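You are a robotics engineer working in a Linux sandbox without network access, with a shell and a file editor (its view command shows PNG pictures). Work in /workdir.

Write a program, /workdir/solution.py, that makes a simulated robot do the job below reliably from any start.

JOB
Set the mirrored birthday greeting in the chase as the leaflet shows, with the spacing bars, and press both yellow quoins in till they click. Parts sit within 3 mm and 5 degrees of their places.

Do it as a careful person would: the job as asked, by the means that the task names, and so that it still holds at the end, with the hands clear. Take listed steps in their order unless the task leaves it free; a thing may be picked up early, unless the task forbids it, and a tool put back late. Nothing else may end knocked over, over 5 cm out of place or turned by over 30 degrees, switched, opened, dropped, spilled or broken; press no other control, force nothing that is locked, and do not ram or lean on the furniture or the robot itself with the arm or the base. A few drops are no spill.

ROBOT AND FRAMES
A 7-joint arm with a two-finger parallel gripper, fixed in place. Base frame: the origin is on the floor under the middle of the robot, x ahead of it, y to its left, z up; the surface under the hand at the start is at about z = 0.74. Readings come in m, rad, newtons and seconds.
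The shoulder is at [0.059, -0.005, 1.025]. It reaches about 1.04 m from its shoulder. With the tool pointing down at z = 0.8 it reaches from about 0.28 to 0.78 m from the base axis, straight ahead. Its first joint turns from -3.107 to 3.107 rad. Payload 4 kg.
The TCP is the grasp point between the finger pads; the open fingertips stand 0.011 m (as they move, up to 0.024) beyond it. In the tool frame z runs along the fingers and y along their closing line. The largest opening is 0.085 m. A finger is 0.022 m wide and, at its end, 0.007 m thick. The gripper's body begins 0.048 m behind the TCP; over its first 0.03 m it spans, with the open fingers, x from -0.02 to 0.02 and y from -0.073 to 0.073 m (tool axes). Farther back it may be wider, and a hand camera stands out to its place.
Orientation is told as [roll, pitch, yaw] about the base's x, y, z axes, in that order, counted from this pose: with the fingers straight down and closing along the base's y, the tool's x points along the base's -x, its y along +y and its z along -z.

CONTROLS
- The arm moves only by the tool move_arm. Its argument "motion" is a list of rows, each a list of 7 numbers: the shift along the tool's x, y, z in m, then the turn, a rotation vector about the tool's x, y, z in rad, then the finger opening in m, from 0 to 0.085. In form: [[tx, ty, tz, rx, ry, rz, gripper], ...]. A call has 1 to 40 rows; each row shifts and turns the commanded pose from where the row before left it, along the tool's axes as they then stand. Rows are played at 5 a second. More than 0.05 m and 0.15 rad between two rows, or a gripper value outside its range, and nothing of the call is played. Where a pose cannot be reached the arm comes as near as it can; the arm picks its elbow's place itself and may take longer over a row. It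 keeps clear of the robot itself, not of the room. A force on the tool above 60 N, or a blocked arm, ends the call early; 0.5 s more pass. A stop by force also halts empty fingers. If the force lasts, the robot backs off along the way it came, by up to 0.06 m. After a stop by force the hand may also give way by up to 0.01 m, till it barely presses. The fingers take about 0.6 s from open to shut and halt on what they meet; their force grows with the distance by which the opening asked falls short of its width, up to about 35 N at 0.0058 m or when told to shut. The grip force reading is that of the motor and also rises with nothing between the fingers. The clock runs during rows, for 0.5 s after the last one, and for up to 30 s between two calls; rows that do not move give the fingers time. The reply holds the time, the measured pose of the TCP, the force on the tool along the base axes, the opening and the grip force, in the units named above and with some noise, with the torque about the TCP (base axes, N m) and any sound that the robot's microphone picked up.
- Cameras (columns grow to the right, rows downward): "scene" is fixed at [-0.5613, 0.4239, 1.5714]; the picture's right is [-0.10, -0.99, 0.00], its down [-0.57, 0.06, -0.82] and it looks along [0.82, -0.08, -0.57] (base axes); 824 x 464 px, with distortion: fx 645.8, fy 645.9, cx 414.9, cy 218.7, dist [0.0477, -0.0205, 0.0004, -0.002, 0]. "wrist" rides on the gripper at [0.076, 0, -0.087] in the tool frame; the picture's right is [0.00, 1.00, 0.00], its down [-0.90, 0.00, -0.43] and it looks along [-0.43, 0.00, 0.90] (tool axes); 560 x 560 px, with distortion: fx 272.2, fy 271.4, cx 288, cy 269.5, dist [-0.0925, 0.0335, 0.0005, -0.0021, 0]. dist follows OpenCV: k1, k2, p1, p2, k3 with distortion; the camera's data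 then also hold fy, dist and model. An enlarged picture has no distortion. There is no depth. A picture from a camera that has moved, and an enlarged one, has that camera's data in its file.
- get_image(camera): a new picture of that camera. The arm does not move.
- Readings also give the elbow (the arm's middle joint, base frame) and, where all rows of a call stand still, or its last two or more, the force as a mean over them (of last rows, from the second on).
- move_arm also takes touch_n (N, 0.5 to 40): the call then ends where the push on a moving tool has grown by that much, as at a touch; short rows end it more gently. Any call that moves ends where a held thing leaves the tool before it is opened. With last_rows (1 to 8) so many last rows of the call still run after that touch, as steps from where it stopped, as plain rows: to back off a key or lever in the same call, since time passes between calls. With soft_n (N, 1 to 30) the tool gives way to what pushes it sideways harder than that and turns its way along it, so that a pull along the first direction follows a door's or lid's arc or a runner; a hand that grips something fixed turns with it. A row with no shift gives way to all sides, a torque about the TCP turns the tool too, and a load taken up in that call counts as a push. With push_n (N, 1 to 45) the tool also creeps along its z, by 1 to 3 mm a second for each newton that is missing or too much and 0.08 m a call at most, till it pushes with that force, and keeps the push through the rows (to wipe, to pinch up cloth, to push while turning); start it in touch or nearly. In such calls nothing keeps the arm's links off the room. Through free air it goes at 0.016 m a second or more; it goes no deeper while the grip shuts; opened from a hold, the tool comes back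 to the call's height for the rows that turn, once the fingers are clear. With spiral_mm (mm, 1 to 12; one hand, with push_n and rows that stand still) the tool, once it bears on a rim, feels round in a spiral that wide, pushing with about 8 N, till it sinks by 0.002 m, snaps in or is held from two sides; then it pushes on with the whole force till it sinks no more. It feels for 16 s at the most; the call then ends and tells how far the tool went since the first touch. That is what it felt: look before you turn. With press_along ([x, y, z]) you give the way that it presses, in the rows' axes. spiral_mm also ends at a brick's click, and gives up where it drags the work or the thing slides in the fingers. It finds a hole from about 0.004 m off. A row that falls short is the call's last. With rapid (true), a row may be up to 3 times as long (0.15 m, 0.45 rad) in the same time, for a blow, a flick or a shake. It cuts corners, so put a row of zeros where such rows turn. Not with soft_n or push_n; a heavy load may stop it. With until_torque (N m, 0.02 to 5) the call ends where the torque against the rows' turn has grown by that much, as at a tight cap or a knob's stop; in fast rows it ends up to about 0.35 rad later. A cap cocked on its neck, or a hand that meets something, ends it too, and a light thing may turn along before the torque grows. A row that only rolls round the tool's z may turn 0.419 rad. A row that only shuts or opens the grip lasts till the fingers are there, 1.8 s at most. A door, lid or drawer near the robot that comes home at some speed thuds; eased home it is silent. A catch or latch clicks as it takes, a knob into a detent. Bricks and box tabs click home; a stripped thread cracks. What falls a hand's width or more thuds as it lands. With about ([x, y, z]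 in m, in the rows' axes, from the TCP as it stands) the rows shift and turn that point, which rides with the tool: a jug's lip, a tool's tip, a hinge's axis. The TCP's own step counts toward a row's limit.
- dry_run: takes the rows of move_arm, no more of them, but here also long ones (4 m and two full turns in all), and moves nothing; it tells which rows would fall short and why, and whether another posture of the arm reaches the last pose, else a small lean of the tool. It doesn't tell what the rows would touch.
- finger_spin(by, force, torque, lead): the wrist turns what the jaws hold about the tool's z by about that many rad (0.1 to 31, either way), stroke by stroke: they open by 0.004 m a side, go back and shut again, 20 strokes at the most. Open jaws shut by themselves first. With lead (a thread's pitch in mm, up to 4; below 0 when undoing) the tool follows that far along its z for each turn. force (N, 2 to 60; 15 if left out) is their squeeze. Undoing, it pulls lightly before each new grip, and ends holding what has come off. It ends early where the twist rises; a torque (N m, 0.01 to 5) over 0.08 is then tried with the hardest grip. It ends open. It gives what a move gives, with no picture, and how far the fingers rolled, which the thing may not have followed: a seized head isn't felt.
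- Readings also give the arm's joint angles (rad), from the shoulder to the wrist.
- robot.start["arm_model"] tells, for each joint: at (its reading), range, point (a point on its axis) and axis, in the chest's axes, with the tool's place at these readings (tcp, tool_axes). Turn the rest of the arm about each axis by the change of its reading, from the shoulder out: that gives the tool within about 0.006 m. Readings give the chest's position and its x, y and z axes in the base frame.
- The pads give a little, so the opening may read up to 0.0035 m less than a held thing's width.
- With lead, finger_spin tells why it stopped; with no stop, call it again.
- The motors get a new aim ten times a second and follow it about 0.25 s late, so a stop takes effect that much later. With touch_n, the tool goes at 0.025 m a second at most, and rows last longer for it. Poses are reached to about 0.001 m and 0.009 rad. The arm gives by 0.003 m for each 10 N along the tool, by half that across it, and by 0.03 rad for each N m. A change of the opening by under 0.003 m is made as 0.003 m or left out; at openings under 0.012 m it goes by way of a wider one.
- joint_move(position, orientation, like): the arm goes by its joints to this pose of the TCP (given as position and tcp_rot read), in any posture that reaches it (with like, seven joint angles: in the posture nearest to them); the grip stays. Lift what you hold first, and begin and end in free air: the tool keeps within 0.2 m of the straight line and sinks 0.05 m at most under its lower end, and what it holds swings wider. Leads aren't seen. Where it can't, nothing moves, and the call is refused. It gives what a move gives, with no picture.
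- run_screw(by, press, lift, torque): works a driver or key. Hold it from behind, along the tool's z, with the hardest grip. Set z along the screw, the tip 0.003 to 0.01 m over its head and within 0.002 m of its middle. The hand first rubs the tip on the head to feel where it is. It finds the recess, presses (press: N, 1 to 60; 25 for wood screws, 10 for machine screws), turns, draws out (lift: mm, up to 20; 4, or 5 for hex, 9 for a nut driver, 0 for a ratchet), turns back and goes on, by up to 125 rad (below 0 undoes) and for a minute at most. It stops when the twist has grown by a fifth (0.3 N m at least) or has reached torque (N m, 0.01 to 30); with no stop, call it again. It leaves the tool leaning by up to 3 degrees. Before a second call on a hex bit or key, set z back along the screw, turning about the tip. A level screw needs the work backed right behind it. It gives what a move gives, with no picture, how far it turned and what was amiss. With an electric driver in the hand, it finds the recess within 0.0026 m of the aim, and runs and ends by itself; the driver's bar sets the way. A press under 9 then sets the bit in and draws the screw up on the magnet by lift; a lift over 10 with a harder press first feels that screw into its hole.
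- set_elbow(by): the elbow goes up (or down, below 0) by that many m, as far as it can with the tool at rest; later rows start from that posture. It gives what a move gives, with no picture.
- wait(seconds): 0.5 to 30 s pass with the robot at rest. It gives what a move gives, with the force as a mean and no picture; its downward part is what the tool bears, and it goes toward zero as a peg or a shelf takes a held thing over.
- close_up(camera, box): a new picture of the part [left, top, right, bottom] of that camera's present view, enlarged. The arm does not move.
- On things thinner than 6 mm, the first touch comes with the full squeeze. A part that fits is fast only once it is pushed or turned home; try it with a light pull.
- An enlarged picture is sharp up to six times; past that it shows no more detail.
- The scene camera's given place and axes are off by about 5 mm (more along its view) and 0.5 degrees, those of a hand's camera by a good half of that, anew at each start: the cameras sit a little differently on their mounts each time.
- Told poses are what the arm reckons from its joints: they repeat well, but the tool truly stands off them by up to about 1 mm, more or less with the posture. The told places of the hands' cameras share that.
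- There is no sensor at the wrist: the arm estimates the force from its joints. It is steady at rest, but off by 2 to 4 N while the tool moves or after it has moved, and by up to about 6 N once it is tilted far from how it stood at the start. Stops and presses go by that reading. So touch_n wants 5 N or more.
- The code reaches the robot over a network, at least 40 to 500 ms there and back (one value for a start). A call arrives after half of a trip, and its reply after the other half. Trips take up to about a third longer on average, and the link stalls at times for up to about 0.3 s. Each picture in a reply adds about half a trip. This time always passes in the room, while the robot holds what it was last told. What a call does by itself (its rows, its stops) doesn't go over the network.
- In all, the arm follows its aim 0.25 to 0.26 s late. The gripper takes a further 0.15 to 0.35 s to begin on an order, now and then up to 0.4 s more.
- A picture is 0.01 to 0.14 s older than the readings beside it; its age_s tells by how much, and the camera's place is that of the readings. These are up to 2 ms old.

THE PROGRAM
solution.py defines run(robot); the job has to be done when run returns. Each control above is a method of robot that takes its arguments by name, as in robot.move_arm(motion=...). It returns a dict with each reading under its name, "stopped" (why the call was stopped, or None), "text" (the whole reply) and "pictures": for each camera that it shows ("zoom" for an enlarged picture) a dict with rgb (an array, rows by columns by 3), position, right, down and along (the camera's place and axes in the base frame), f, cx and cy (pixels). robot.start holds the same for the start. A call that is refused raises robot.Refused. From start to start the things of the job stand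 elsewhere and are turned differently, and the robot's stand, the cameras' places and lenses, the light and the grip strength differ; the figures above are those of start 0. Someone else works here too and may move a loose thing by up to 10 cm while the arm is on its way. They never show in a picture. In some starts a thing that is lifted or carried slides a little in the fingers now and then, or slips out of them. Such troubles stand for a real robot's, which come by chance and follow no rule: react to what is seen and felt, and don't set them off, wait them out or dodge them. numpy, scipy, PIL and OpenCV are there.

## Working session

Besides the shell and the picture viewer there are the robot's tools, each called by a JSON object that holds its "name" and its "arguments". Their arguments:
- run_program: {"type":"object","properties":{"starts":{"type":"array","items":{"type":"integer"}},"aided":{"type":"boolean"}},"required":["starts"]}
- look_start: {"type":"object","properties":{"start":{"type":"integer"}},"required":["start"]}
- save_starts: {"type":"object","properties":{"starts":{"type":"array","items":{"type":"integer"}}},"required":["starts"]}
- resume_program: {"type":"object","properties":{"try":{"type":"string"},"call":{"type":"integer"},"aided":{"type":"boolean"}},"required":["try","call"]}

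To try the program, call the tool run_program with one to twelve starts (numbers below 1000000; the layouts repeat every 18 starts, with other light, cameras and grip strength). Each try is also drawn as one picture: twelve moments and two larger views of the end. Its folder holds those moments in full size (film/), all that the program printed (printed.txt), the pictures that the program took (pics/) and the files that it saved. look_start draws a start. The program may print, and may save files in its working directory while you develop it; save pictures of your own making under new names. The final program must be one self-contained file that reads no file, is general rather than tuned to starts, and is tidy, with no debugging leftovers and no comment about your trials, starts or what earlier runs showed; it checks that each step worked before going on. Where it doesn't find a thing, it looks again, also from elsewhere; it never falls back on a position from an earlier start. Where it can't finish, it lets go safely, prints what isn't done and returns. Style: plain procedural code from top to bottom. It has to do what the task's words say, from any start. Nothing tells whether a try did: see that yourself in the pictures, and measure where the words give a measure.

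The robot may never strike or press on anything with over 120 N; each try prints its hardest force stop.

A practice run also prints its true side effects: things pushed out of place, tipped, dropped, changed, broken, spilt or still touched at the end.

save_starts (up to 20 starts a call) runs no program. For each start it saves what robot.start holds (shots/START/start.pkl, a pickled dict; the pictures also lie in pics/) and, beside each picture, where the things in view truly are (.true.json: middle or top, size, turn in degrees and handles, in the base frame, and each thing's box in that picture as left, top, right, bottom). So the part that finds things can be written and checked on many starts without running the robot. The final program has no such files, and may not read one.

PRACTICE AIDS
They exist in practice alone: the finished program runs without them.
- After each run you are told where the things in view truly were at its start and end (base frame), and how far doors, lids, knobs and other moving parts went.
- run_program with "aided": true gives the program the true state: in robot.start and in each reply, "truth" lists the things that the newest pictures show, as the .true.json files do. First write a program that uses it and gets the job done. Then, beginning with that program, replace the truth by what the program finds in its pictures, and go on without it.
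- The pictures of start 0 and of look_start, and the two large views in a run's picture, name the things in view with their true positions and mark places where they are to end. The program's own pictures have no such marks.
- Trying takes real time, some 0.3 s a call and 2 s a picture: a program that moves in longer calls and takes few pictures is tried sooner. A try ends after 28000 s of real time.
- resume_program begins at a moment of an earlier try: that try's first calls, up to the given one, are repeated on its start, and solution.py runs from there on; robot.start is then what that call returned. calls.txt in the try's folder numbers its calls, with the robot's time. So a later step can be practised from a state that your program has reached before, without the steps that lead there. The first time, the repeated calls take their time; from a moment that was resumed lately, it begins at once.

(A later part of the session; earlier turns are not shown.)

{"name": "run_program", "arguments": {"starts": [30025,31036,31058,31062,31014,31019,31085,31087,31079,31100,31110,31009]}}

```text
start 30025: the program ran to its end; ended at 2202 s after 843 calls; force stops 0; side effects: none; picture: runs/059_start30025/film.png
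truly, at the start (base frame, m): steel chase middle [0.483, -0.178, 0.75], turned 165.0 degrees; star block middle [0.273, -0.6, 0.752], turned -49.0 degrees; letter h block middle [0.292, 0.126, 0.756], turned -119.0 degrees; letter a block middle [0.434, 0.133, 0.761], turned -151.0 degrees; letter p block middle [0.459, 0.242, 0.758], turned -39.0 degrees; letter p block middle [0.283, -0.482, 0.752], turned 37.0 degrees; letter y block middle [0.529, 0.123, 0.761], turned 9.0 degrees; star block middle [0.488, 0.004, 0.761], turned -42.0 degrees; letter b block middle [0.528, 0.052, 0.761], turned 84.0 degrees; letter i block middle [0.344, 0.102, 0.761], turned -13.0 degrees; letter r block middle [0.382, -0.554, 0.761], turned -6.0 degrees; letter t block middle [0.351, 0.188, 0.761], turned 28.0 degrees; letter h block middle [0.547, 0.2, 0.761], turned -66.0 degrees; letter d block middle [0.349, -0.309, 0.752], turned -78.0 degrees; letter a block middle [0.35, 0.021, 0.761], turned -91.0 degrees; letter y block middle [0.407, 0.03, 0.761], turned 71.0 degrees
truly, at the end (base frame, m): steel chase middle [0.483, -0.178, 0.75], turned 165.0 degrees; star block middle [0.535, -0.234, 0.758], turned 165.0 degrees; letter h block middle [0.476, -0.168, 0.758], turned 165.0 degrees; letter a block middle [0.442, -0.208, 0.758], turned 165.0 degrees; letter p block middle [0.465, -0.215, 0.758], turned 165.0 degrees; letter p block middle [0.486, -0.22, 0.758], turned 165.0 degrees; letter y block middle [0.508, -0.226, 0.758], turned 165.0 degrees; star block middle [0.392, -0.195, 0.758], turned 165.0 degrees; letter b block middle [0.4, -0.147, 0.758], turned 165.0 degrees; letter i block middle [0.417, -0.152, 0.758], turned -15.0 degrees; letter r block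 middle [0.434, -0.156, 0.758], turned 165.0 degrees; letter t block middle [0.454, -0.162, 0.758], turned 165.0 degrees; letter h block middle [0.418, -0.202, 0.758], turned 165.0 degrees; letter d block middle [0.499, -0.174, 0.758], turned 165.0 degrees; letter a block middle [0.524, -0.181, 0.758], turned 165.0 degrees; letter y block middle [0.55, -0.187, 0.758], turned 165.0 degrees
The forme is set and both quoins have clicked.
steps 51 calls 843 views 218 cpu 255

start 31036: the program did not end by itself; ended at 207 s after 84 calls; force stops 0; side effects: none; picture: runs/059_start31036/film.png
truly, at the start (base frame, m): steel chase middle [0.571, 0.286, 0.75], turned -135.0 degrees; star block middle [0.738, 0.068, 0.761], turned -9.0 degrees; letter h block middle [0.319, 0.509, 0.761], turned -52.0 degrees; letter a block middle [0.326, 0.597, 0.761], turned -49.0 degrees; letter p block middle [0.381, 0.411, 0.761], turned -112.0 degrees; letter p block middle [0.661, 0.059, 0.761], turned -58.0 degrees; letter y block middle [0.285, 0.397, 0.761], turned -80.0 degrees; star block middle [0.459, 0.436, 0.761], turned 165.0 degrees; letter b block middle [0.347, 0.363, 0.761], turned -164.0 degrees; letter i block middle [0.224, 0.497, 0.761], turned -76.0 degrees; letter r block middle [0.681, 0.01, 0.761], turned 135.0 degrees; letter t block middle [0.262, 0.456, 0.761], turned -41.0 degrees; letter h block middle [0.371, 0.641, 0.758], turned 170.0 degrees; letter d block middle [0.604, 0.101, 0.761], turned 117.0 degrees; letter a block middle [0.18, 0.524, 0.758], turned -109.0 degrees; letter y block middle [0.47, 0.535, 0.758], turned 127.0 degrees
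truly, at the end (base frame, m): steel chase middle [0.571, 0.286, 0.75], turned -135.0 degrees; star block middle [0.738, 0.068, 0.761], turned -9.0 degrees; letter h block middle [0.319, 0.509, 0.761], turned -52.0 degrees; letter a block middle [0.326, 0.597, 0.761], turned -49.0 degrees; letter p block middle [0.381, 0.411, 0.761], turned -112.0 degrees; letter p block middle [0.661, 0.059, 0.761], turned -58.0 degrees; letter y block middle [0.285, 0.397, 0.761], turned -80.0 degrees; star block middle [0.459, 0.436, 0.761], turned 165.0 degrees; letter b block middle [0.347, 0.363, 0.761], turned -164.0 degrees; letter i block middle [0.224, 0.497, 0.761], turned -76.0 degrees; letter r block middle [0.681, 0.01, 0.761], turned 135.0 degrees; letter t block middle [0.262, 0.456, 0.761], turned -41.0 degrees; letter h block middle [0.371, 0.641, 0.758], turned 170.0 degrees; letter d block middle [0.604, 0.101, 0.761], turned 117.0 degrees; letter a block middle [0.18, 0.524, 0.758], turned -109.0 degrees; letter y block middle [0.47, 0.535, 0.758], turned 127.0 degrees

start 31058: the program did not end by itself; ended at 168 s after 71 calls; force stops 0; side effects: none; picture: runs/059_start31058/film.png
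truly, at the start (base frame, m): steel chase middle [0.479, 0.353, 0.75], turned 105.0 degrees; star block middle [0.478, 0.038, 0.752], turned -15.0 degrees; letter h block middle [0.213, 0.543, 0.761], turned -54.0 degrees; letter a block middle [0.115, 0.537, 0.761], turned -47.0 degrees; letter p block middle [0.292, 0.604, 0.761], turned 157.0 degrees; letter p block middle [0.61, 0.076, 0.761], turned 23.0 degrees; letter y block middle [0.38, 0.512, 0.761], turned -51.0 degrees; star block middle [0.232, 0.337, 0.757], turned 13.0 degrees; letter b block middle [0.34, 0.579, 0.761], turned -126.0 degrees; letter i block middle [0.186, 0.609, 0.761], turned -48.0 degrees; letter r block middle [0.534, 0.067, 0.761], turned -31.0 degrees; letter t block middle [0.158, 0.507, 0.761], turned -149.0 degrees; letter h block middle [0.265, 0.516, 0.761], turned 157.0 degrees; letter d block middle [0.544, 0.132, 0.761], turned -147.0 degrees; letter a block middle [0.214, 0.442, 0.761], turned -137.0 degrees; letter y block middle [0.334, 0.454, 0.761], turned 175.0 degrees
truly, at the end (base frame, m): steel chase middle [0.479, 0.353, 0.75], turned 105.0 degrees; star block middle [0.478, 0.038, 0.752], turned -15.0 degrees; letter h block middle [0.213, 0.543, 0.761], turned -54.0 degrees; letter a block middle [0.115, 0.537, 0.761], turned -47.0 degrees; letter p block middle [0.292, 0.604, 0.761], turned 157.0 degrees; letter p block middle [0.61, 0.076, 0.761], turned 23.0 degrees; letter y block middle [0.38, 0.512, 0.761], turned -51.0 degrees; star block middle [0.232, 0.337, 0.757], turned 13.0 degrees; letter b block middle [0.34, 0.579, 0.761], turned -126.0 degrees; letter i block middle [0.186, 0.609, 0.761], turned -48.0 degrees; letter r block middle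 [0.534, 0.067, 0.761], turned -31.0 degrees; letter t block middle [0.158, 0.507, 0.761], turned -149.0 degrees; letter h block middle [0.265, 0.516, 0.761], turned 157.0 degrees; letter d block middle [0.544, 0.132, 0.761], turned -147.0 degrees; letter a block middle [0.214, 0.442, 0.761], turned -137.0 degrees; letter y block middle [0.334, 0.454, 0.761], turned 175.0 degrees

start 31062: the program ran to its end; ended at 1735 s after 795 calls; force stops 0; side effects: none; picture: runs/059_start31062/film.png
truly, at the start (base frame, m): steel chase middle [0.48, 0.312, 0.75], turned 61.0 degrees; star block middle [0.599, -0.076, 0.752], turned -36.0 degrees; letter h block middle [0.14, 0.416, 0.756], turned 118.0 degrees; letter a block middle [0.189, 0.45, 0.761], turned 66.0 degrees; letter p block middle [0.351, 0.563, 0.761], turned 31.0 degrees; letter p block middle [0.72, 0.018, 0.761], turned 113.0 degrees; letter y block middle [0.095, 0.507, 0.757], turned 94.0 degrees; star block middle [0.315, 0.411, 0.761], turned -50.0 degrees; letter b block middle [0.349, 0.472, 0.761], turned -125.0 degrees; letter i block middle [0.318, 0.516, 0.761], turned 133.0 degrees; letter r block middle [0.552, -0.021, 0.752], turned -134.0 degrees; letter t block middle [0.258, 0.593, 0.761], turned -68.0 degrees; letter h block middle [0.405, 0.535, 0.757], turned 144.0 degrees; letter d block middle [0.642, 0.242, 0.757], turned -165.0 degrees; letter a block middle [0.27, 0.376, 0.761], turned -77.0 degrees; letter y block middle [0.288, 0.462, 0.761], turned -50.0 degrees
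truly, at the end (base frame, m): steel chase middle [0.48, 0.312, 0.75], turned 61.0 degrees; star block middle [0.414, 0.274, 0.758], turned 61.0 degrees; letter h block middle [0.473, 0.381, 0.758], turned 61.0 degrees; letter a block middle [0.468, 0.272, 0.758], turned 61.0 degrees; letter p block middle [0.439, 0.319, 0.758], turned 61.0 degrees; letter p block middle [0.449, 0.338, 0.758], turned 61.0 degrees; letter y block middle [0.428, 0.299, 0.758], turned 61.0 degrees; star block middle [0.486, 0.405, 0.758], turned 61.0 degrees; letter b block middle [0.53, 0.385, 0.758], turned 61.0 degrees; letter i block middle [0.522, 0.37, 0.758], turned 61.0 degrees; letter r block middle [0.513, 0.355, 0.758], turned 61.0 degrees; letter t block middle [0.503, 0.336, 0.758], turned 61.0 degrees; letter h block middle [0.492, 0.317, 0.758], turned 61.0 degrees; letter d block middle [0.48, 0.295, 0.758], turned 61.0 degrees; letter a block middle [0.461, 0.359, 0.758], turned 61.0 degrees; letter y block middle [0.455, 0.249, 0.758], turned 61.0 degrees
The letter B slipped out of the fingers.
The quoin slipped out of the fingers.
The forme is set and both quoins have clicked.
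steps 48 calls 795 views 204 cpu 221

start 31014: the program did not end by itself; ended at 218 s after 75 calls; force stops 0; side effects: none; picture: runs/059_start31014/film.png
truly, at the start (base frame, m): steel chase middle [0.548, 0.291, 0.75], turned -151.0 degrees; star block middle [0.733, -0.144, 0.752], turned 148.0 degrees; letter h block middle [0.305, 0.55, 0.761], turned -32.0 degrees; letter a block middle [0.257, 0.374, 0.757], turned 6.0 degrees; letter p block middle [0.217, 0.527, 0.761], turned 13.0 degrees; letter p block middle [0.616, 0.016, 0.757], turned -176.0 degrees; letter y block middle [0.346, 0.439, 0.761], turned 148.0 degrees; star block middle [0.435, 0.407, 0.761], turned -79.0 degrees; letter b block middle [0.414, 0.486, 0.761], turned -25.0 degrees; letter i block middle [0.185, 0.426, 0.746], turned 41.0 degrees; letter r block middle [0.775, -0.07, 0.758], turned 3.0 degrees; letter t block middle [0.292, 0.46, 0.761], turned -66.0 degrees; letter h block middle [0.366, 0.62, 0.761], turned 60.0 degrees; letter d block middle [0.825, 0.005, 0.761], turned 51.0 degrees; letter a block middle [0.4, 0.54, 0.761], turned 140.0 degrees; letter y block middle [0.499, 0.509, 0.757], turned 175.0 degrees
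truly, at the end (base frame, m): steel chase middle [0.548, 0.291, 0.75], turned -151.0 degrees; letter h block middle [0.305, 0.55, 0.761], turned -32.0 degrees; letter a block middle [0.257, 0.374, 0.757], turned 6.0 degrees; letter p block middle [0.217, 0.527, 0.761], turned 13.0 degrees; letter p block middle [0.616, 0.016, 0.757], turned -176.0 degrees; letter y block middle [0.346, 0.439, 0.761], turned 148.0 degrees; star block middle [0.435, 0.407, 0.761], turned -79.0 degrees; letter b block middle [0.414, 0.486, 0.761], turned -25.0 degrees; letter i block middle [0.185, 0.426, 0.746], turned 41.0 degrees; letter t block middle [0.292, 0.46, 0.761], turned -66.0 degrees; letter h block middle [0.366, 0.62, 0.761], turned 60.0 degrees; letter a block middle [0.4, 0.54, 0.761], turned 140.0 degrees; letter y block middle [0.499, 0.509, 0.757], turned 175.0 degrees; brown spacing bar middle [0.808, 0.153, 0.756], turned -44.0 degrees; red spacing bar middle [0.68, 0.127, 0.756], turned 45.0 degrees; silver spacing bar middle [0.771, 0.117, 0.756], turned -46.0 degrees

start 31019: the program did not end by itself; ended at 355 s after 143 calls; force stops 0; side effects: none; picture: runs/059_start31019/film.png
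truly, at the start (base frame, m): steel chase middle [0.571, 0.383, 0.75], turned -46.0 degrees; star block middle [0.619, 0.077, 0.756], turned -144.0 degrees; letter h block middle [0.285, 0.569, 0.761], turned 55.0 degrees; letter a block middle [0.216, 0.464, 0.752], turned -139.0 degrees; letter p block middle [0.176, 0.542, 0.761], turned 106.0 degrees; letter p block middle [0.694, 0.105, 0.761], turned 131.0 degrees; letter y block middle [0.409, 0.565, 0.761], turned 104.0 degrees; star block middle [0.438, 0.485, 0.761], turned 173.0 degrees; letter b block middle [0.472, 0.565, 0.761], turned -32.0 degrees; letter i block middle [0.303, 0.49, 0.761], turned 28.0 degrees; letter r block middle [0.834, 0.042, 0.755], turned 175.0 degrees; letter t block middle [0.261, 0.513, 0.761], turned -35.0 degrees; letter h block middle [0.292, 0.683, 0.761], turned -63.0 degrees; letter d block middle [0.603, 0.166, 0.761], turned 171.0 degrees; letter a block middle [0.256, 0.642, 0.761], turned -140.0 degrees; letter y block middle [0.35, 0.51, 0.761], turned 64.0 degrees
truly, at the end (base frame, m): steel chase middle [0.571, 0.383, 0.75], turned -46.0 degrees; star block middle [0.619, 0.077, 0.756], turned -144.0 degrees; letter h block middle [0.638, 0.37, 0.758], turned -46.0 degrees; letter a block middle [0.216, 0.464, 0.752], turned -139.0 degrees; letter p block middle [0.176, 0.542, 0.761], turned 106.0 degrees; letter p block middle [0.694, 0.105, 0.761], turned 131.0 degrees; letter y block middle [0.409, 0.565, 0.761], turned 104.0 degrees; star block middle [0.657, 0.35, 0.758], turned -46.0 degrees; letter b block middle [0.472, 0.565, 0.761], turned -32.0 degrees; letter i block middle [0.303, 0.49, 0.761], turned 28.0 degrees; letter r block middle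 [0.834, 0.042, 0.755], turned 175.0 degrees; letter t block middle [0.261, 0.513, 0.761], turned -35.0 degrees; letter h block middle [0.292, 0.683, 0.761], turned -63.0 degrees; letter d block middle [0.603, 0.166, 0.761], turned 171.0 degrees; letter a block middle [0.256, 0.642, 0.761], turned -140.0 degrees; letter y block middle [0.35, 0.51, 0.761], turned 64.0 degrees

start 31085: the program ran to its end; ended at 2221 s after 943 calls; force stops 0; side effects: none; picture: runs/059_start31085/film.png
truly, at the start (base frame, m): steel chase middle [0.5, 0.346, 0.75], turned -45.0 degrees; star block middle [0.596, -0.019, 0.752], turned -6.0 degrees; letter h block middle [0.281, 0.522, 0.761], turned -13.0 degrees; letter a block middle [0.199, 0.417, 0.752], turned -107.0 degrees; letter p block middle [0.38, 0.639, 0.75], turned 59.0 degrees; letter p block middle [0.696, 0.054, 0.761], turned 18.0 degrees; letter y block middle [0.156, 0.513, 0.761], turned -83.0 degrees; star block middle [0.337, 0.412, 0.761], turned 82.0 degrees; letter b block middle [0.436, 0.591, 0.751], turned -79.0 degrees; letter i block middle [0.203, 0.542, 0.761], turned 91.0 degrees; letter r block middle [0.624, 0.098, 0.761], turned -46.0 degrees; letter t block middle [0.247, 0.482, 0.761], turned -150.0 degrees; letter h block middle [0.301, 0.687, 0.761], turned -139.0 degrees; letter d block middle [0.606, 0.211, 0.758], turned -10.0 degrees; letter a block middle [0.477, 0.528, 0.758], turned -25.0 degrees; letter y block middle [0.313, 0.341, 0.758], turned 2.0 degrees
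truly, at the end (base frame, m): steel chase middle [0.568, 0.381, 0.75], turned -46.0 degrees; star block middle [0.655, 0.348, 0.758], turned -46.0 degrees; letter h block middle [0.636, 0.368, 0.758], turned -46.0 degrees; letter a block middle [0.618, 0.386, 0.758], turned -46.0 degrees; letter p block middle [0.587, 0.418, 0.758], turned -46.0 degrees; letter p block middle [0.602, 0.403, 0.758], turned -46.0 degrees; letter y block middle [0.515, 0.423, 0.758], turned -46.0 degrees; star block middle [0.551, 0.455, 0.758], turned -46.0 degrees; letter b block middle [0.623, 0.312, 0.758], turned -46.0 degrees; letter i block middle [0.611, 0.324, 0.758], turned 134.0 degrees; letter r block middle [0.599, 0.337, 0.758], turned -46.0 degrees; letter t block middle [0.584, 0.352, 0.758], turned -46.0 degrees; letter h block middle [0.569, 0.368, 0.758], turned -46.0 degrees; letter d block middle [0.552, 0.386, 0.758], turned -46.0 degrees; letter a block middle [0.534, 0.404, 0.758], turned -46.0 degrees; letter y block middle [0.571, 0.435, 0.758], turned -46.0 degrees
The forme is set and both quoins have clicked.
steps 55 calls 943 views 256 cpu 171

start 31087: the program ran to its end; ended at 1837 s after 567 calls; force stops 0; side effects: none; picture: runs/059_start31087/film.png
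truly, at the start (base frame, m): steel chase middle [0.483, -0.178, 0.75], turned 165.0 degrees; star block middle [0.273, -0.6, 0.752], turned -49.0 degrees; letter h block middle [0.292, 0.126, 0.756], turned -119.0 degrees; letter a block middle [0.434, 0.133, 0.761], turned -151.0 degrees; letter p block middle [0.459, 0.242, 0.758], turned -39.0 degrees; letter p block middle [0.283, -0.482, 0.752], turned 37.0 degrees; letter y block middle [0.529, 0.123, 0.761], turned 9.0 degrees; star block middle [0.488, 0.004, 0.761], turned -42.0 degrees; letter b block middle [0.528, 0.052, 0.761], turned 84.0 degrees; letter i block middle [0.344, 0.102, 0.761], turned -13.0 degrees; letter r block middle [0.382, -0.554, 0.761], turned -6.0 degrees; letter t block middle [0.351, 0.188, 0.761], turned 28.0 degrees; letter h block middle [0.547, 0.2, 0.761], turned -66.0 degrees; letter d block middle [0.349, -0.309, 0.752], turned -78.0 degrees; letter a block middle [0.35, 0.021, 0.761], turned -91.0 degrees; letter y block middle [0.407, 0.03, 0.761], turned 71.0 degrees
truly, at the end (base frame, m): steel chase middle [0.483, -0.178, 0.75], turned 165.0 degrees; star block middle [0.273, -0.6, 0.752], turned -49.0 degrees; letter h block middle [0.292, 0.126, 0.756], turned -119.0 degrees; letter a block middle [0.434, 0.133, 0.761], turned -151.0 degrees; letter p block middle [0.459, 0.242, 0.758], turned -39.0 degrees; letter p block middle [0.283, -0.482, 0.752], turned 37.0 degrees; letter y block middle [0.529, 0.123, 0.761], turned 9.0 degrees; star block middle [0.392, -0.195, 0.758], turned 165.0 degrees; letter b block middle [0.528, 0.052, 0.761], turned 84.0 degrees; letter i block middle [0.344, 0.102, 0.761], turned -13.0 degrees; letter r block middle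 [0.382, -0.554, 0.761], turned -6.0 degrees; letter t block middle [0.351, 0.188, 0.761], turned 28.0 degrees; letter h block middle [0.547, 0.2, 0.761], turned -66.0 degrees; letter d block middle [0.349, -0.309, 0.752], turned -78.0 degrees; letter a block middle [0.35, 0.021, 0.761], turned -91.0 degrees; letter y block middle [0.407, 0.03, 0.761], turned 71.0 degrees
The grip on the silver bar missed.
Not done: letter H, letter A, letter P, letter P, letter Y, star block, brown bar, letter B, letter I, letter R, letter T, letter H, letter D, letter A, letter Y, red bar, silver bar, quoin, quoin.
steps 30 calls 567 views 256 cpu 657

start 31079: the program ran to its end; ended at 2000 s after 850 calls; force stops 0; side effects: none; picture: runs/059_start31079/film.png
truly, at the start (base frame, m): steel chase middle [0.543, 0.301, 0.75], turned -43.0 degrees; star block middle [0.796, 0.021, 0.761], turned 107.0 degrees; letter h block middle [0.281, 0.539, 0.761], turned -74.0 degrees; letter a block middle [0.237, 0.506, 0.761], turned 55.0 degrees; letter p block middle [0.376, 0.397, 0.761], turned 33.0 degrees; letter p block middle [0.678, -0.082, 0.752], turned -60.0 degrees; letter y block middle [0.303, 0.407, 0.761], turned -48.0 degrees; star block middle [0.47, 0.443, 0.761], turned -29.0 degrees; letter b block middle [0.436, 0.596, 0.751], turned -51.0 degrees; letter i block middle [0.234, 0.383, 0.752], turned 107.0 degrees; letter r block middle [0.791, -0.07, 0.752], turned -50.0 degrees; letter t block middle [0.177, 0.441, 0.752], turned -93.0 degrees; letter h block middle [0.366, 0.617, 0.761], turned -111.0 degrees; letter d block middle [0.688, 0.223, 0.758], turned -86.0 degrees; letter a block middle [0.346, 0.364, 0.761], turned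 -44.0 degrees; letter y block middle [0.404, 0.462, 0.761], turned -145.0 degrees
truly, at the end (base frame, m): steel chase middle [0.543, 0.301, 0.75], turned -43.0 degrees; star block middle [0.522, 0.375, 0.758], turned -43.0 degrees; letter h block middle [0.611, 0.291, 0.758], turned -43.0 degrees; letter a block middle [0.593, 0.309, 0.758], turned -43.0 degrees; letter p block middle [0.575, 0.325, 0.758], turned -43.0 degrees; letter p block middle [0.56, 0.34, 0.758], turned -43.0 degrees; letter y block middle [0.488, 0.341, 0.758], turned -43.0 degrees; star block middle [0.631, 0.273, 0.758], turned -43.0 degrees; letter b block middle [0.601, 0.235, 0.758], turned -43.0 degrees; letter i block middle [0.589, 0.247, 0.758], turned -43.0 degrees; letter r block middle [0.576, 0.259, 0.758], turned -43.0 degrees; letter t block middle [0.56, 0.273, 0.758], turned -43.0 degrees; letter h block middle [0.544, 0.288, 0.758], turned -43.0 degrees; letter d block middle [0.526, 0.305, 0.758], turned -43.0 degrees; letter a block middle [0.507, 0.323, 0.758], turned -43.0 degrees; letter y block middle [0.543, 0.356, 0.758], turned -43.0 degrees
The star block slipped out of the fingers.
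The quoin slipped out of the fingers.
The forme is set and both quoins have clicked.
steps 48 calls 850 views 222 cpu 158

start 31100: the program did not end by itself; ended at 199 s after 77 calls; force stops 0; side effects: none; picture: runs/059_start31100/film.png
truly, at the start (base frame, m): steel chase middle [0.441, 0.418, 0.75], turned -124.0 degrees; star block middle [0.55, 0.15, 0.761], turned -44.0 degrees; letter h block middle [0.249, 0.647, 0.761], turned 132.0 degrees; letter a block middle [0.196, 0.621, 0.761], turned 37.0 degrees; letter p block middle [0.294, 0.694, 0.761], turned -55.0 degrees; letter p block middle [0.546, 0.081, 0.757], turned 171.0 degrees; letter y block middle [0.356, 0.576, 0.761], turned -142.0 degrees; star block middle [0.275, 0.501, 0.761], turned -2.0 degrees; letter b block middle [0.073, 0.584, 0.761], turned 65.0 degrees; letter i block middle [0.207, 0.667, 0.761], turned -112.0 degrees; letter r block middle [0.704, 0.118, 0.761], turned 11.0 degrees; letter t block middle [0.168, 0.572, 0.761], turned 169.0 degrees; letter h block middle [0.227, 0.705, 0.761], turned -43.0 degrees; letter d block middle [0.508, 0.192, 0.761], turned -51.0 degrees; letter a block middle [0.206, 0.486, 0.761], turned -1.0 degrees; letter y block middle [0.262, 0.567, 0.761], turned -48.0 degrees
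truly, at the end (base frame, m): steel chase middle [0.441, 0.418, 0.75], turned -124.0 degrees; star block middle [0.55, 0.15, 0.761], turned -44.0 degrees; letter h block middle [0.249, 0.647, 0.761], turned 132.0 degrees; letter a block middle [0.196, 0.621, 0.761], turned 37.0 degrees; letter p block middle [0.294, 0.694, 0.761], turned -55.0 degrees; letter p block middle [0.546, 0.081, 0.757], turned 171.0 degrees; letter y block middle [0.356, 0.576, 0.761], turned -142.0 degrees; star block middle [0.275, 0.501, 0.761], turned -2.0 degrees; letter b block middle [0.073, 0.584, 0.761], turned 65.0 degrees; letter i block middle [0.207, 0.667, 0.761], turned -112.0 degrees; letter r block middle [0.704, 0.118, 0.761], turned 11.0 degrees; letter t block middle [0.168, 0.572, 0.761], turned 169.0 degrees; letter h block middle [0.227, 0.705, 0.761], turned -43.0 degrees; letter d block middle [0.508, 0.192, 0.761], turned -51.0 degrees; letter a block middle [0.206, 0.486, 0.761], turned -1.0 degrees; letter y block middle [0.262, 0.567, 0.761], turned -48.0 degrees

start 31110: the program ran to its end; ended at 1979 s after 772 calls; force stops 0; side effects: none; picture: runs/059_start31110/film.png
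truly, at the start (base frame, m): steel chase middle [0.527, -0.129, 0.75], turned -41.0 degrees; star block middle [0.327, -0.539, 0.752], turned -112.0 degrees; letter h block middle [0.43, 0.161, 0.761], turned -70.0 degrees; letter a block middle [0.387, 0.226, 0.761], turned 3.0 degrees; letter p block middle [0.594, 0.167, 0.761], turned 125.0 degrees; letter p block middle [0.31, -0.437, 0.752], turned -111.0 degrees; letter y block middle [0.598, 0.274, 0.761], turned -50.0 degrees; star block middle [0.475, 0.051, 0.761], turned -44.0 degrees; letter b block middle [0.499, 0.128, 0.761], turned -19.0 degrees; letter i block middle [0.526, 0.222, 0.761], turned -169.0 degrees; letter r block middle [0.465, -0.506, 0.761], turned -83.0 degrees; letter t block middle [0.337, 0.146, 0.752], turned 45.0 degrees; letter h block middle [0.563, 0.099, 0.761], turned 66.0 degrees; letter d block middle [0.396, -0.355, 0.761], turned 69.0 degrees; letter a block middle [0.412, 0.062, 0.761], turned 1.0 degrees; letter y block middle [0.554, 0.035, 0.761], turned 121.0 degrees
truly, at the end (base frame, m): steel chase middle [0.527, -0.129, 0.75], turned -41.0 degrees; star block middle [0.503, -0.056, 0.758], turned -41.0 degrees; letter h block middle [0.596, -0.136, 0.758], turned -41.0 degrees; letter a block middle [0.491, -0.109, 0.758], turned -41.0 degrees; letter p block middle [0.558, -0.104, 0.758], turned -41.0 degrees; letter p block middle [0.542, -0.09, 0.758], turned -41.0 degrees; letter y block middle [0.524, -0.075, 0.758], turned -41.0 degrees; star block middle [0.616, -0.153, 0.758], turned -41.0 degrees; letter b block middle [0.588, -0.192, 0.758], turned -41.0 degrees; letter i block middle [0.575, -0.181, 0.758], turned 139.0 degrees; letter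 r block middle [0.562, -0.17, 0.758], turned -41.0 degrees; letter t block middle [0.546, -0.156, 0.758], turned -41.0 degrees; letter h block middle [0.529, -0.142, 0.758], turned -41.0 degrees; letter d block middle [0.51, -0.126, 0.758], turned -41.0 degrees; letter a block middle [0.577, -0.119, 0.758], turned -41.0 degrees; letter y block middle [0.47, -0.092, 0.758], turned -41.0 degrees
The forme is set and both quoins have clicked.
steps 44 calls 772 views 189 cpu 209

start 31009: the program did not end by itself; ended at 180 s after 74 calls; force stops 0; side effects: none; picture: runs/059_start31009/film.png
truly, at the start (base frame, m): steel chase middle [0.462, 0.421, 0.75], turned -53.0 degrees; star block middle [0.602, -0.02, 0.752], turned 179.0 degrees; letter h block middle [0.219, 0.62, 0.761], turned -54.0 degrees; letter a block middle [0.088, 0.572, 0.758], turned 72.0 degrees; letter p block middle [0.363, 0.595, 0.761], turned -4.0 degrees; letter p block middle [0.601, 0.079, 0.761], turned -147.0 degrees; letter y block middle [0.199, 0.523, 0.761], turned -52.0 degrees; star block middle [0.297, 0.529, 0.761], turned -45.0 degrees; letter b block middle [0.157, 0.723, 0.751], turned -56.0 degrees; letter i block middle [0.18, 0.665, 0.761], turned -44.0 degrees; letter r block middle [0.533, 0.068, 0.752], turned -15.0 degrees; letter t block middle [0.157, 0.593, 0.761], turned 157.0 degrees; letter h block middle [0.121, 0.632, 0.761], turned 155.0 degrees; letter d block middle [0.516, 0.214, 0.761], turned 120.0 degrees; letter a block middle [0.28, 0.591, 0.761], turned 156.0 degrees; letter y block middle [0.298, 0.695, 0.761], turned 85.0 degrees
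truly, at the end (base frame, m): steel chase middle [0.462, 0.421, 0.75], turned -53.0 degrees; star block middle [0.602, -0.02, 0.752], turned 179.0 degrees; letter h block middle [0.219, 0.62, 0.761], turned -54.0 degrees; letter a block middle [0.088, 0.572, 0.758], turned 72.0 degrees; letter p block middle [0.363, 0.595, 0.761], turned -4.0 degrees; letter p block middle [0.601, 0.079, 0.761], turned -147.0 degrees; letter y block middle [0.199, 0.523, 0.761], turned -52.0 degrees; star block middle [0.297, 0.529, 0.761], turned -45.0 degrees; letter b block middle [0.157, 0.723, 0.751], turned -56.0 degrees; letter i block middle [0.18, 0.665, 0.761], turned -44.0 degrees; letter r block middle [0.533, 0.068, 0.752], turned -15.0 degrees; letter t block middle [0.157, 0.593, 0.761], turned 157.0 degrees; letter h block middle [0.121, 0.632, 0.761], turned 155.0 degrees; letter d block middle [0.516, 0.214, 0.761], turned 120.0 degrees; letter a block middle [0.28, 0.591, 0.761], turned 156.0 degrees; letter y block middle [0.298, 0.695, 0.761], turned 85.0 degrees
```

```bash
cd /workdir/runs; for s in 31036 31058 31014 31019 31100 31009; do echo "=== $s"; ls 059_start$s | tr '\n' ' '; echo; tail -5 059_start$s/printed.txt; tail -4 059_start$s/trace.txt | cut -c1-260; tail -2 059_start$s/calls.txt | cut -c1-200; done; df -h /workdir /tmp; free -g; du -sh /workdir/runs
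```

```text
=== 31036
calls.txt film film.png log.pkl pics printed.txt solution.py trace.txt 
       79 move 13 t 201.4 p [386.3 373.6 856.9] F [1.4, 0.0, -0.5] w 0.0847 j [ 0.52 -0.78]  
       80 set_ 0 t 202.6 p [386.4 373.8 857.1] F [1.4, 0.5, -0.1] w 0.0847 j [ 0.41 -0.84]  
       82 move 10 t 205.6 p [424.6 523.6 858. ] F [0.3, -0.4, -1.2] w 0.0847 j [ 0.39 -1.04]  
       83 set_ 0 t 206.8 p [425.  523.7 857.8] F [1.8, 0.4, -0.2] w 0.0847 j [ 0.21 -1.12]  
83 206.8 s set_elbow
84 207.0 s close_up
=== 31058
calls.txt film film.png log.pkl pics printed.txt solution.py trace.txt 
    revise [25, 26, 27, 28] 0.56 7.6s 9 > 20 A:0.78 at(212.7,442.7,20.0) y-136.9 t1 | T:0.72 at(156.6,508.1,20.4) y-148.6 t0 | A:0.70 at(113.1,537.9,20.1) y-46.7 t1 | R:0.68 at(211.4,544.5,20.0) y-52.6 t178 | Y:0.64 at(332.6,454.4,19.5) y174.2 t3 | *:0.63 at(2
       68 move 16 t 164.6 p [561.8 329.8 912.7] F [-0.2, 0.7, -0.4] w 0.0851 j [-0.16  1.17]  
       70 move 10 t 167.5 p [417.2 290.9 912.5] F [0.9, 1.2, 0.1] w 0.0851 j [-0.21  1.04]  
    chase [0.26 0.01] 0.01
70 167.5 s move_arm
71 167.6 s close_up
=== 31014
calls.txt film film.png log.pkl pics printed.txt solution.py trace.txt 
    revise [25, 26, 27, 28] 0.56 8.7s 11 > 20 sil:0.95 at(772.2,116.4,14.8) y133.9 t0 | red:0.78 at(680.3,126.5,15.1) y44.9 t1 | bro:0.69 at(809.2,153.3,15.3) y135.9 t3 | quo:0.68 at(754.4,23.9,17.7) y84.4 t86 | *:0.67 at(733.2,-143.9,11.1) y148.0 t1 | D:0.60 
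       72 move 17 t 213.4 p [545.2 203.7 913.4] F [-1.0, -0.5, 1.7] w 0.0848 j [0.12 0.18]  
       74 move 10 t 217.1 p [471.1 334.1 913.1] F [-1.1, -1.5, 2.4] w 0.0848 j [ 0.12 -0.11]  
    chase [0.   0.06] -0.02
74 217.1 s move_arm
75 217.6 s close_up
=== 31019
calls.txt film film.png log.pkl pics printed.txt solution.py trace.txt 
  inspect_chase True
STEP 4 call 139 slot 2 A None None cpu 30
       140 move 17 t 350.7 p [265.8 549.7 856.2] F [0.1, -0.2, -2.1] w 0.0852 j [-0.16 -0.61]  
       142 move 10 t 354.2 p [165.5 667.4 855.2] F [0.3, -0.8, -0.5] w 0.0852 j [-0.14 -0.77]  
142 354.2 s move_arm
143 354.6 s close_up
=== 31100
calls.txt film film.png log.pkl pics printed.txt solution.py trace.txt 
    revise [25, 26, 27, 28] 0.56 9.4s 11 > 20 sil:0.94 at(665.2,223.3,15.7) y134.0 t0 | red:0.71 at(573.3,233.3,19.5) y-23.3 t90 | D:0.66 at(507.6,192.9,21.1) y-50.8 t2 | quo:0.66 at(648.8,156.2,18.8) y120.9 t179 | bro:0.63 at(702.3,260.2,15.6) y136.0 t4 | *:0
       74 move 18 t 195.8 p [477.3 338.4 913.1] F [0.2, 0.1, 0.0] w 0.0851 j [-0.15  0.22]  
       76 move 10 t 198.5 p [353.  423.2 913.5] F [0.9, -0.5, -0.1] w 0.0851 j [-0.16 -0.08]  
    chase [-0.12 -0.06] -0.03
76 198.5 s move_arm
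77 198.6 s close_up
=== 31009
calls.txt film film.png log.pkl pics printed.txt solution.py trace.txt 
    revise [25, 26, 27, 28] 0.56 10.0s 9 > 19 T:0.81 at(157.0,592.5,20.8) y157.1 t1 | Y:0.73 at(198.9,522.9,21.1) y-52.1 t1 | A:0.68 at(88.2,571.4,17.1) y72.3 t20 | Y:0.65 at(297.2,694.2,20.1) y85.0 t0 | A:0.64 at(279.5,589.9,20.8) y156.3 t1 | H:0.64 at(120.1,
       71 move 15 t 176.9 p [548.4 429.4 912.4] F [0.8, -0.8, 0.4] w 0.0853 j [-0.15  1.44]  
       73 move 10 t 179.6 p [429.1 338.7 912.3] F [0.4, 0.3, 1.0] w 0.0853 j [-0.16  1.39]  
    chase [-0.18 -0.07] -0.00
73 179.6 s move_arm
74 179.7 s close_up
Filesystem      Size  Used Avail Use% Mounted on
/dev/vda        252G   33G   49G  41% /
/dev/vda        252G   33G   49G  41% /
               total        used        free      shared  buff/cache   available
Mem:               3           0           3           0           0           3
Swap:              0           0           0
31G	/workdir/runs
```

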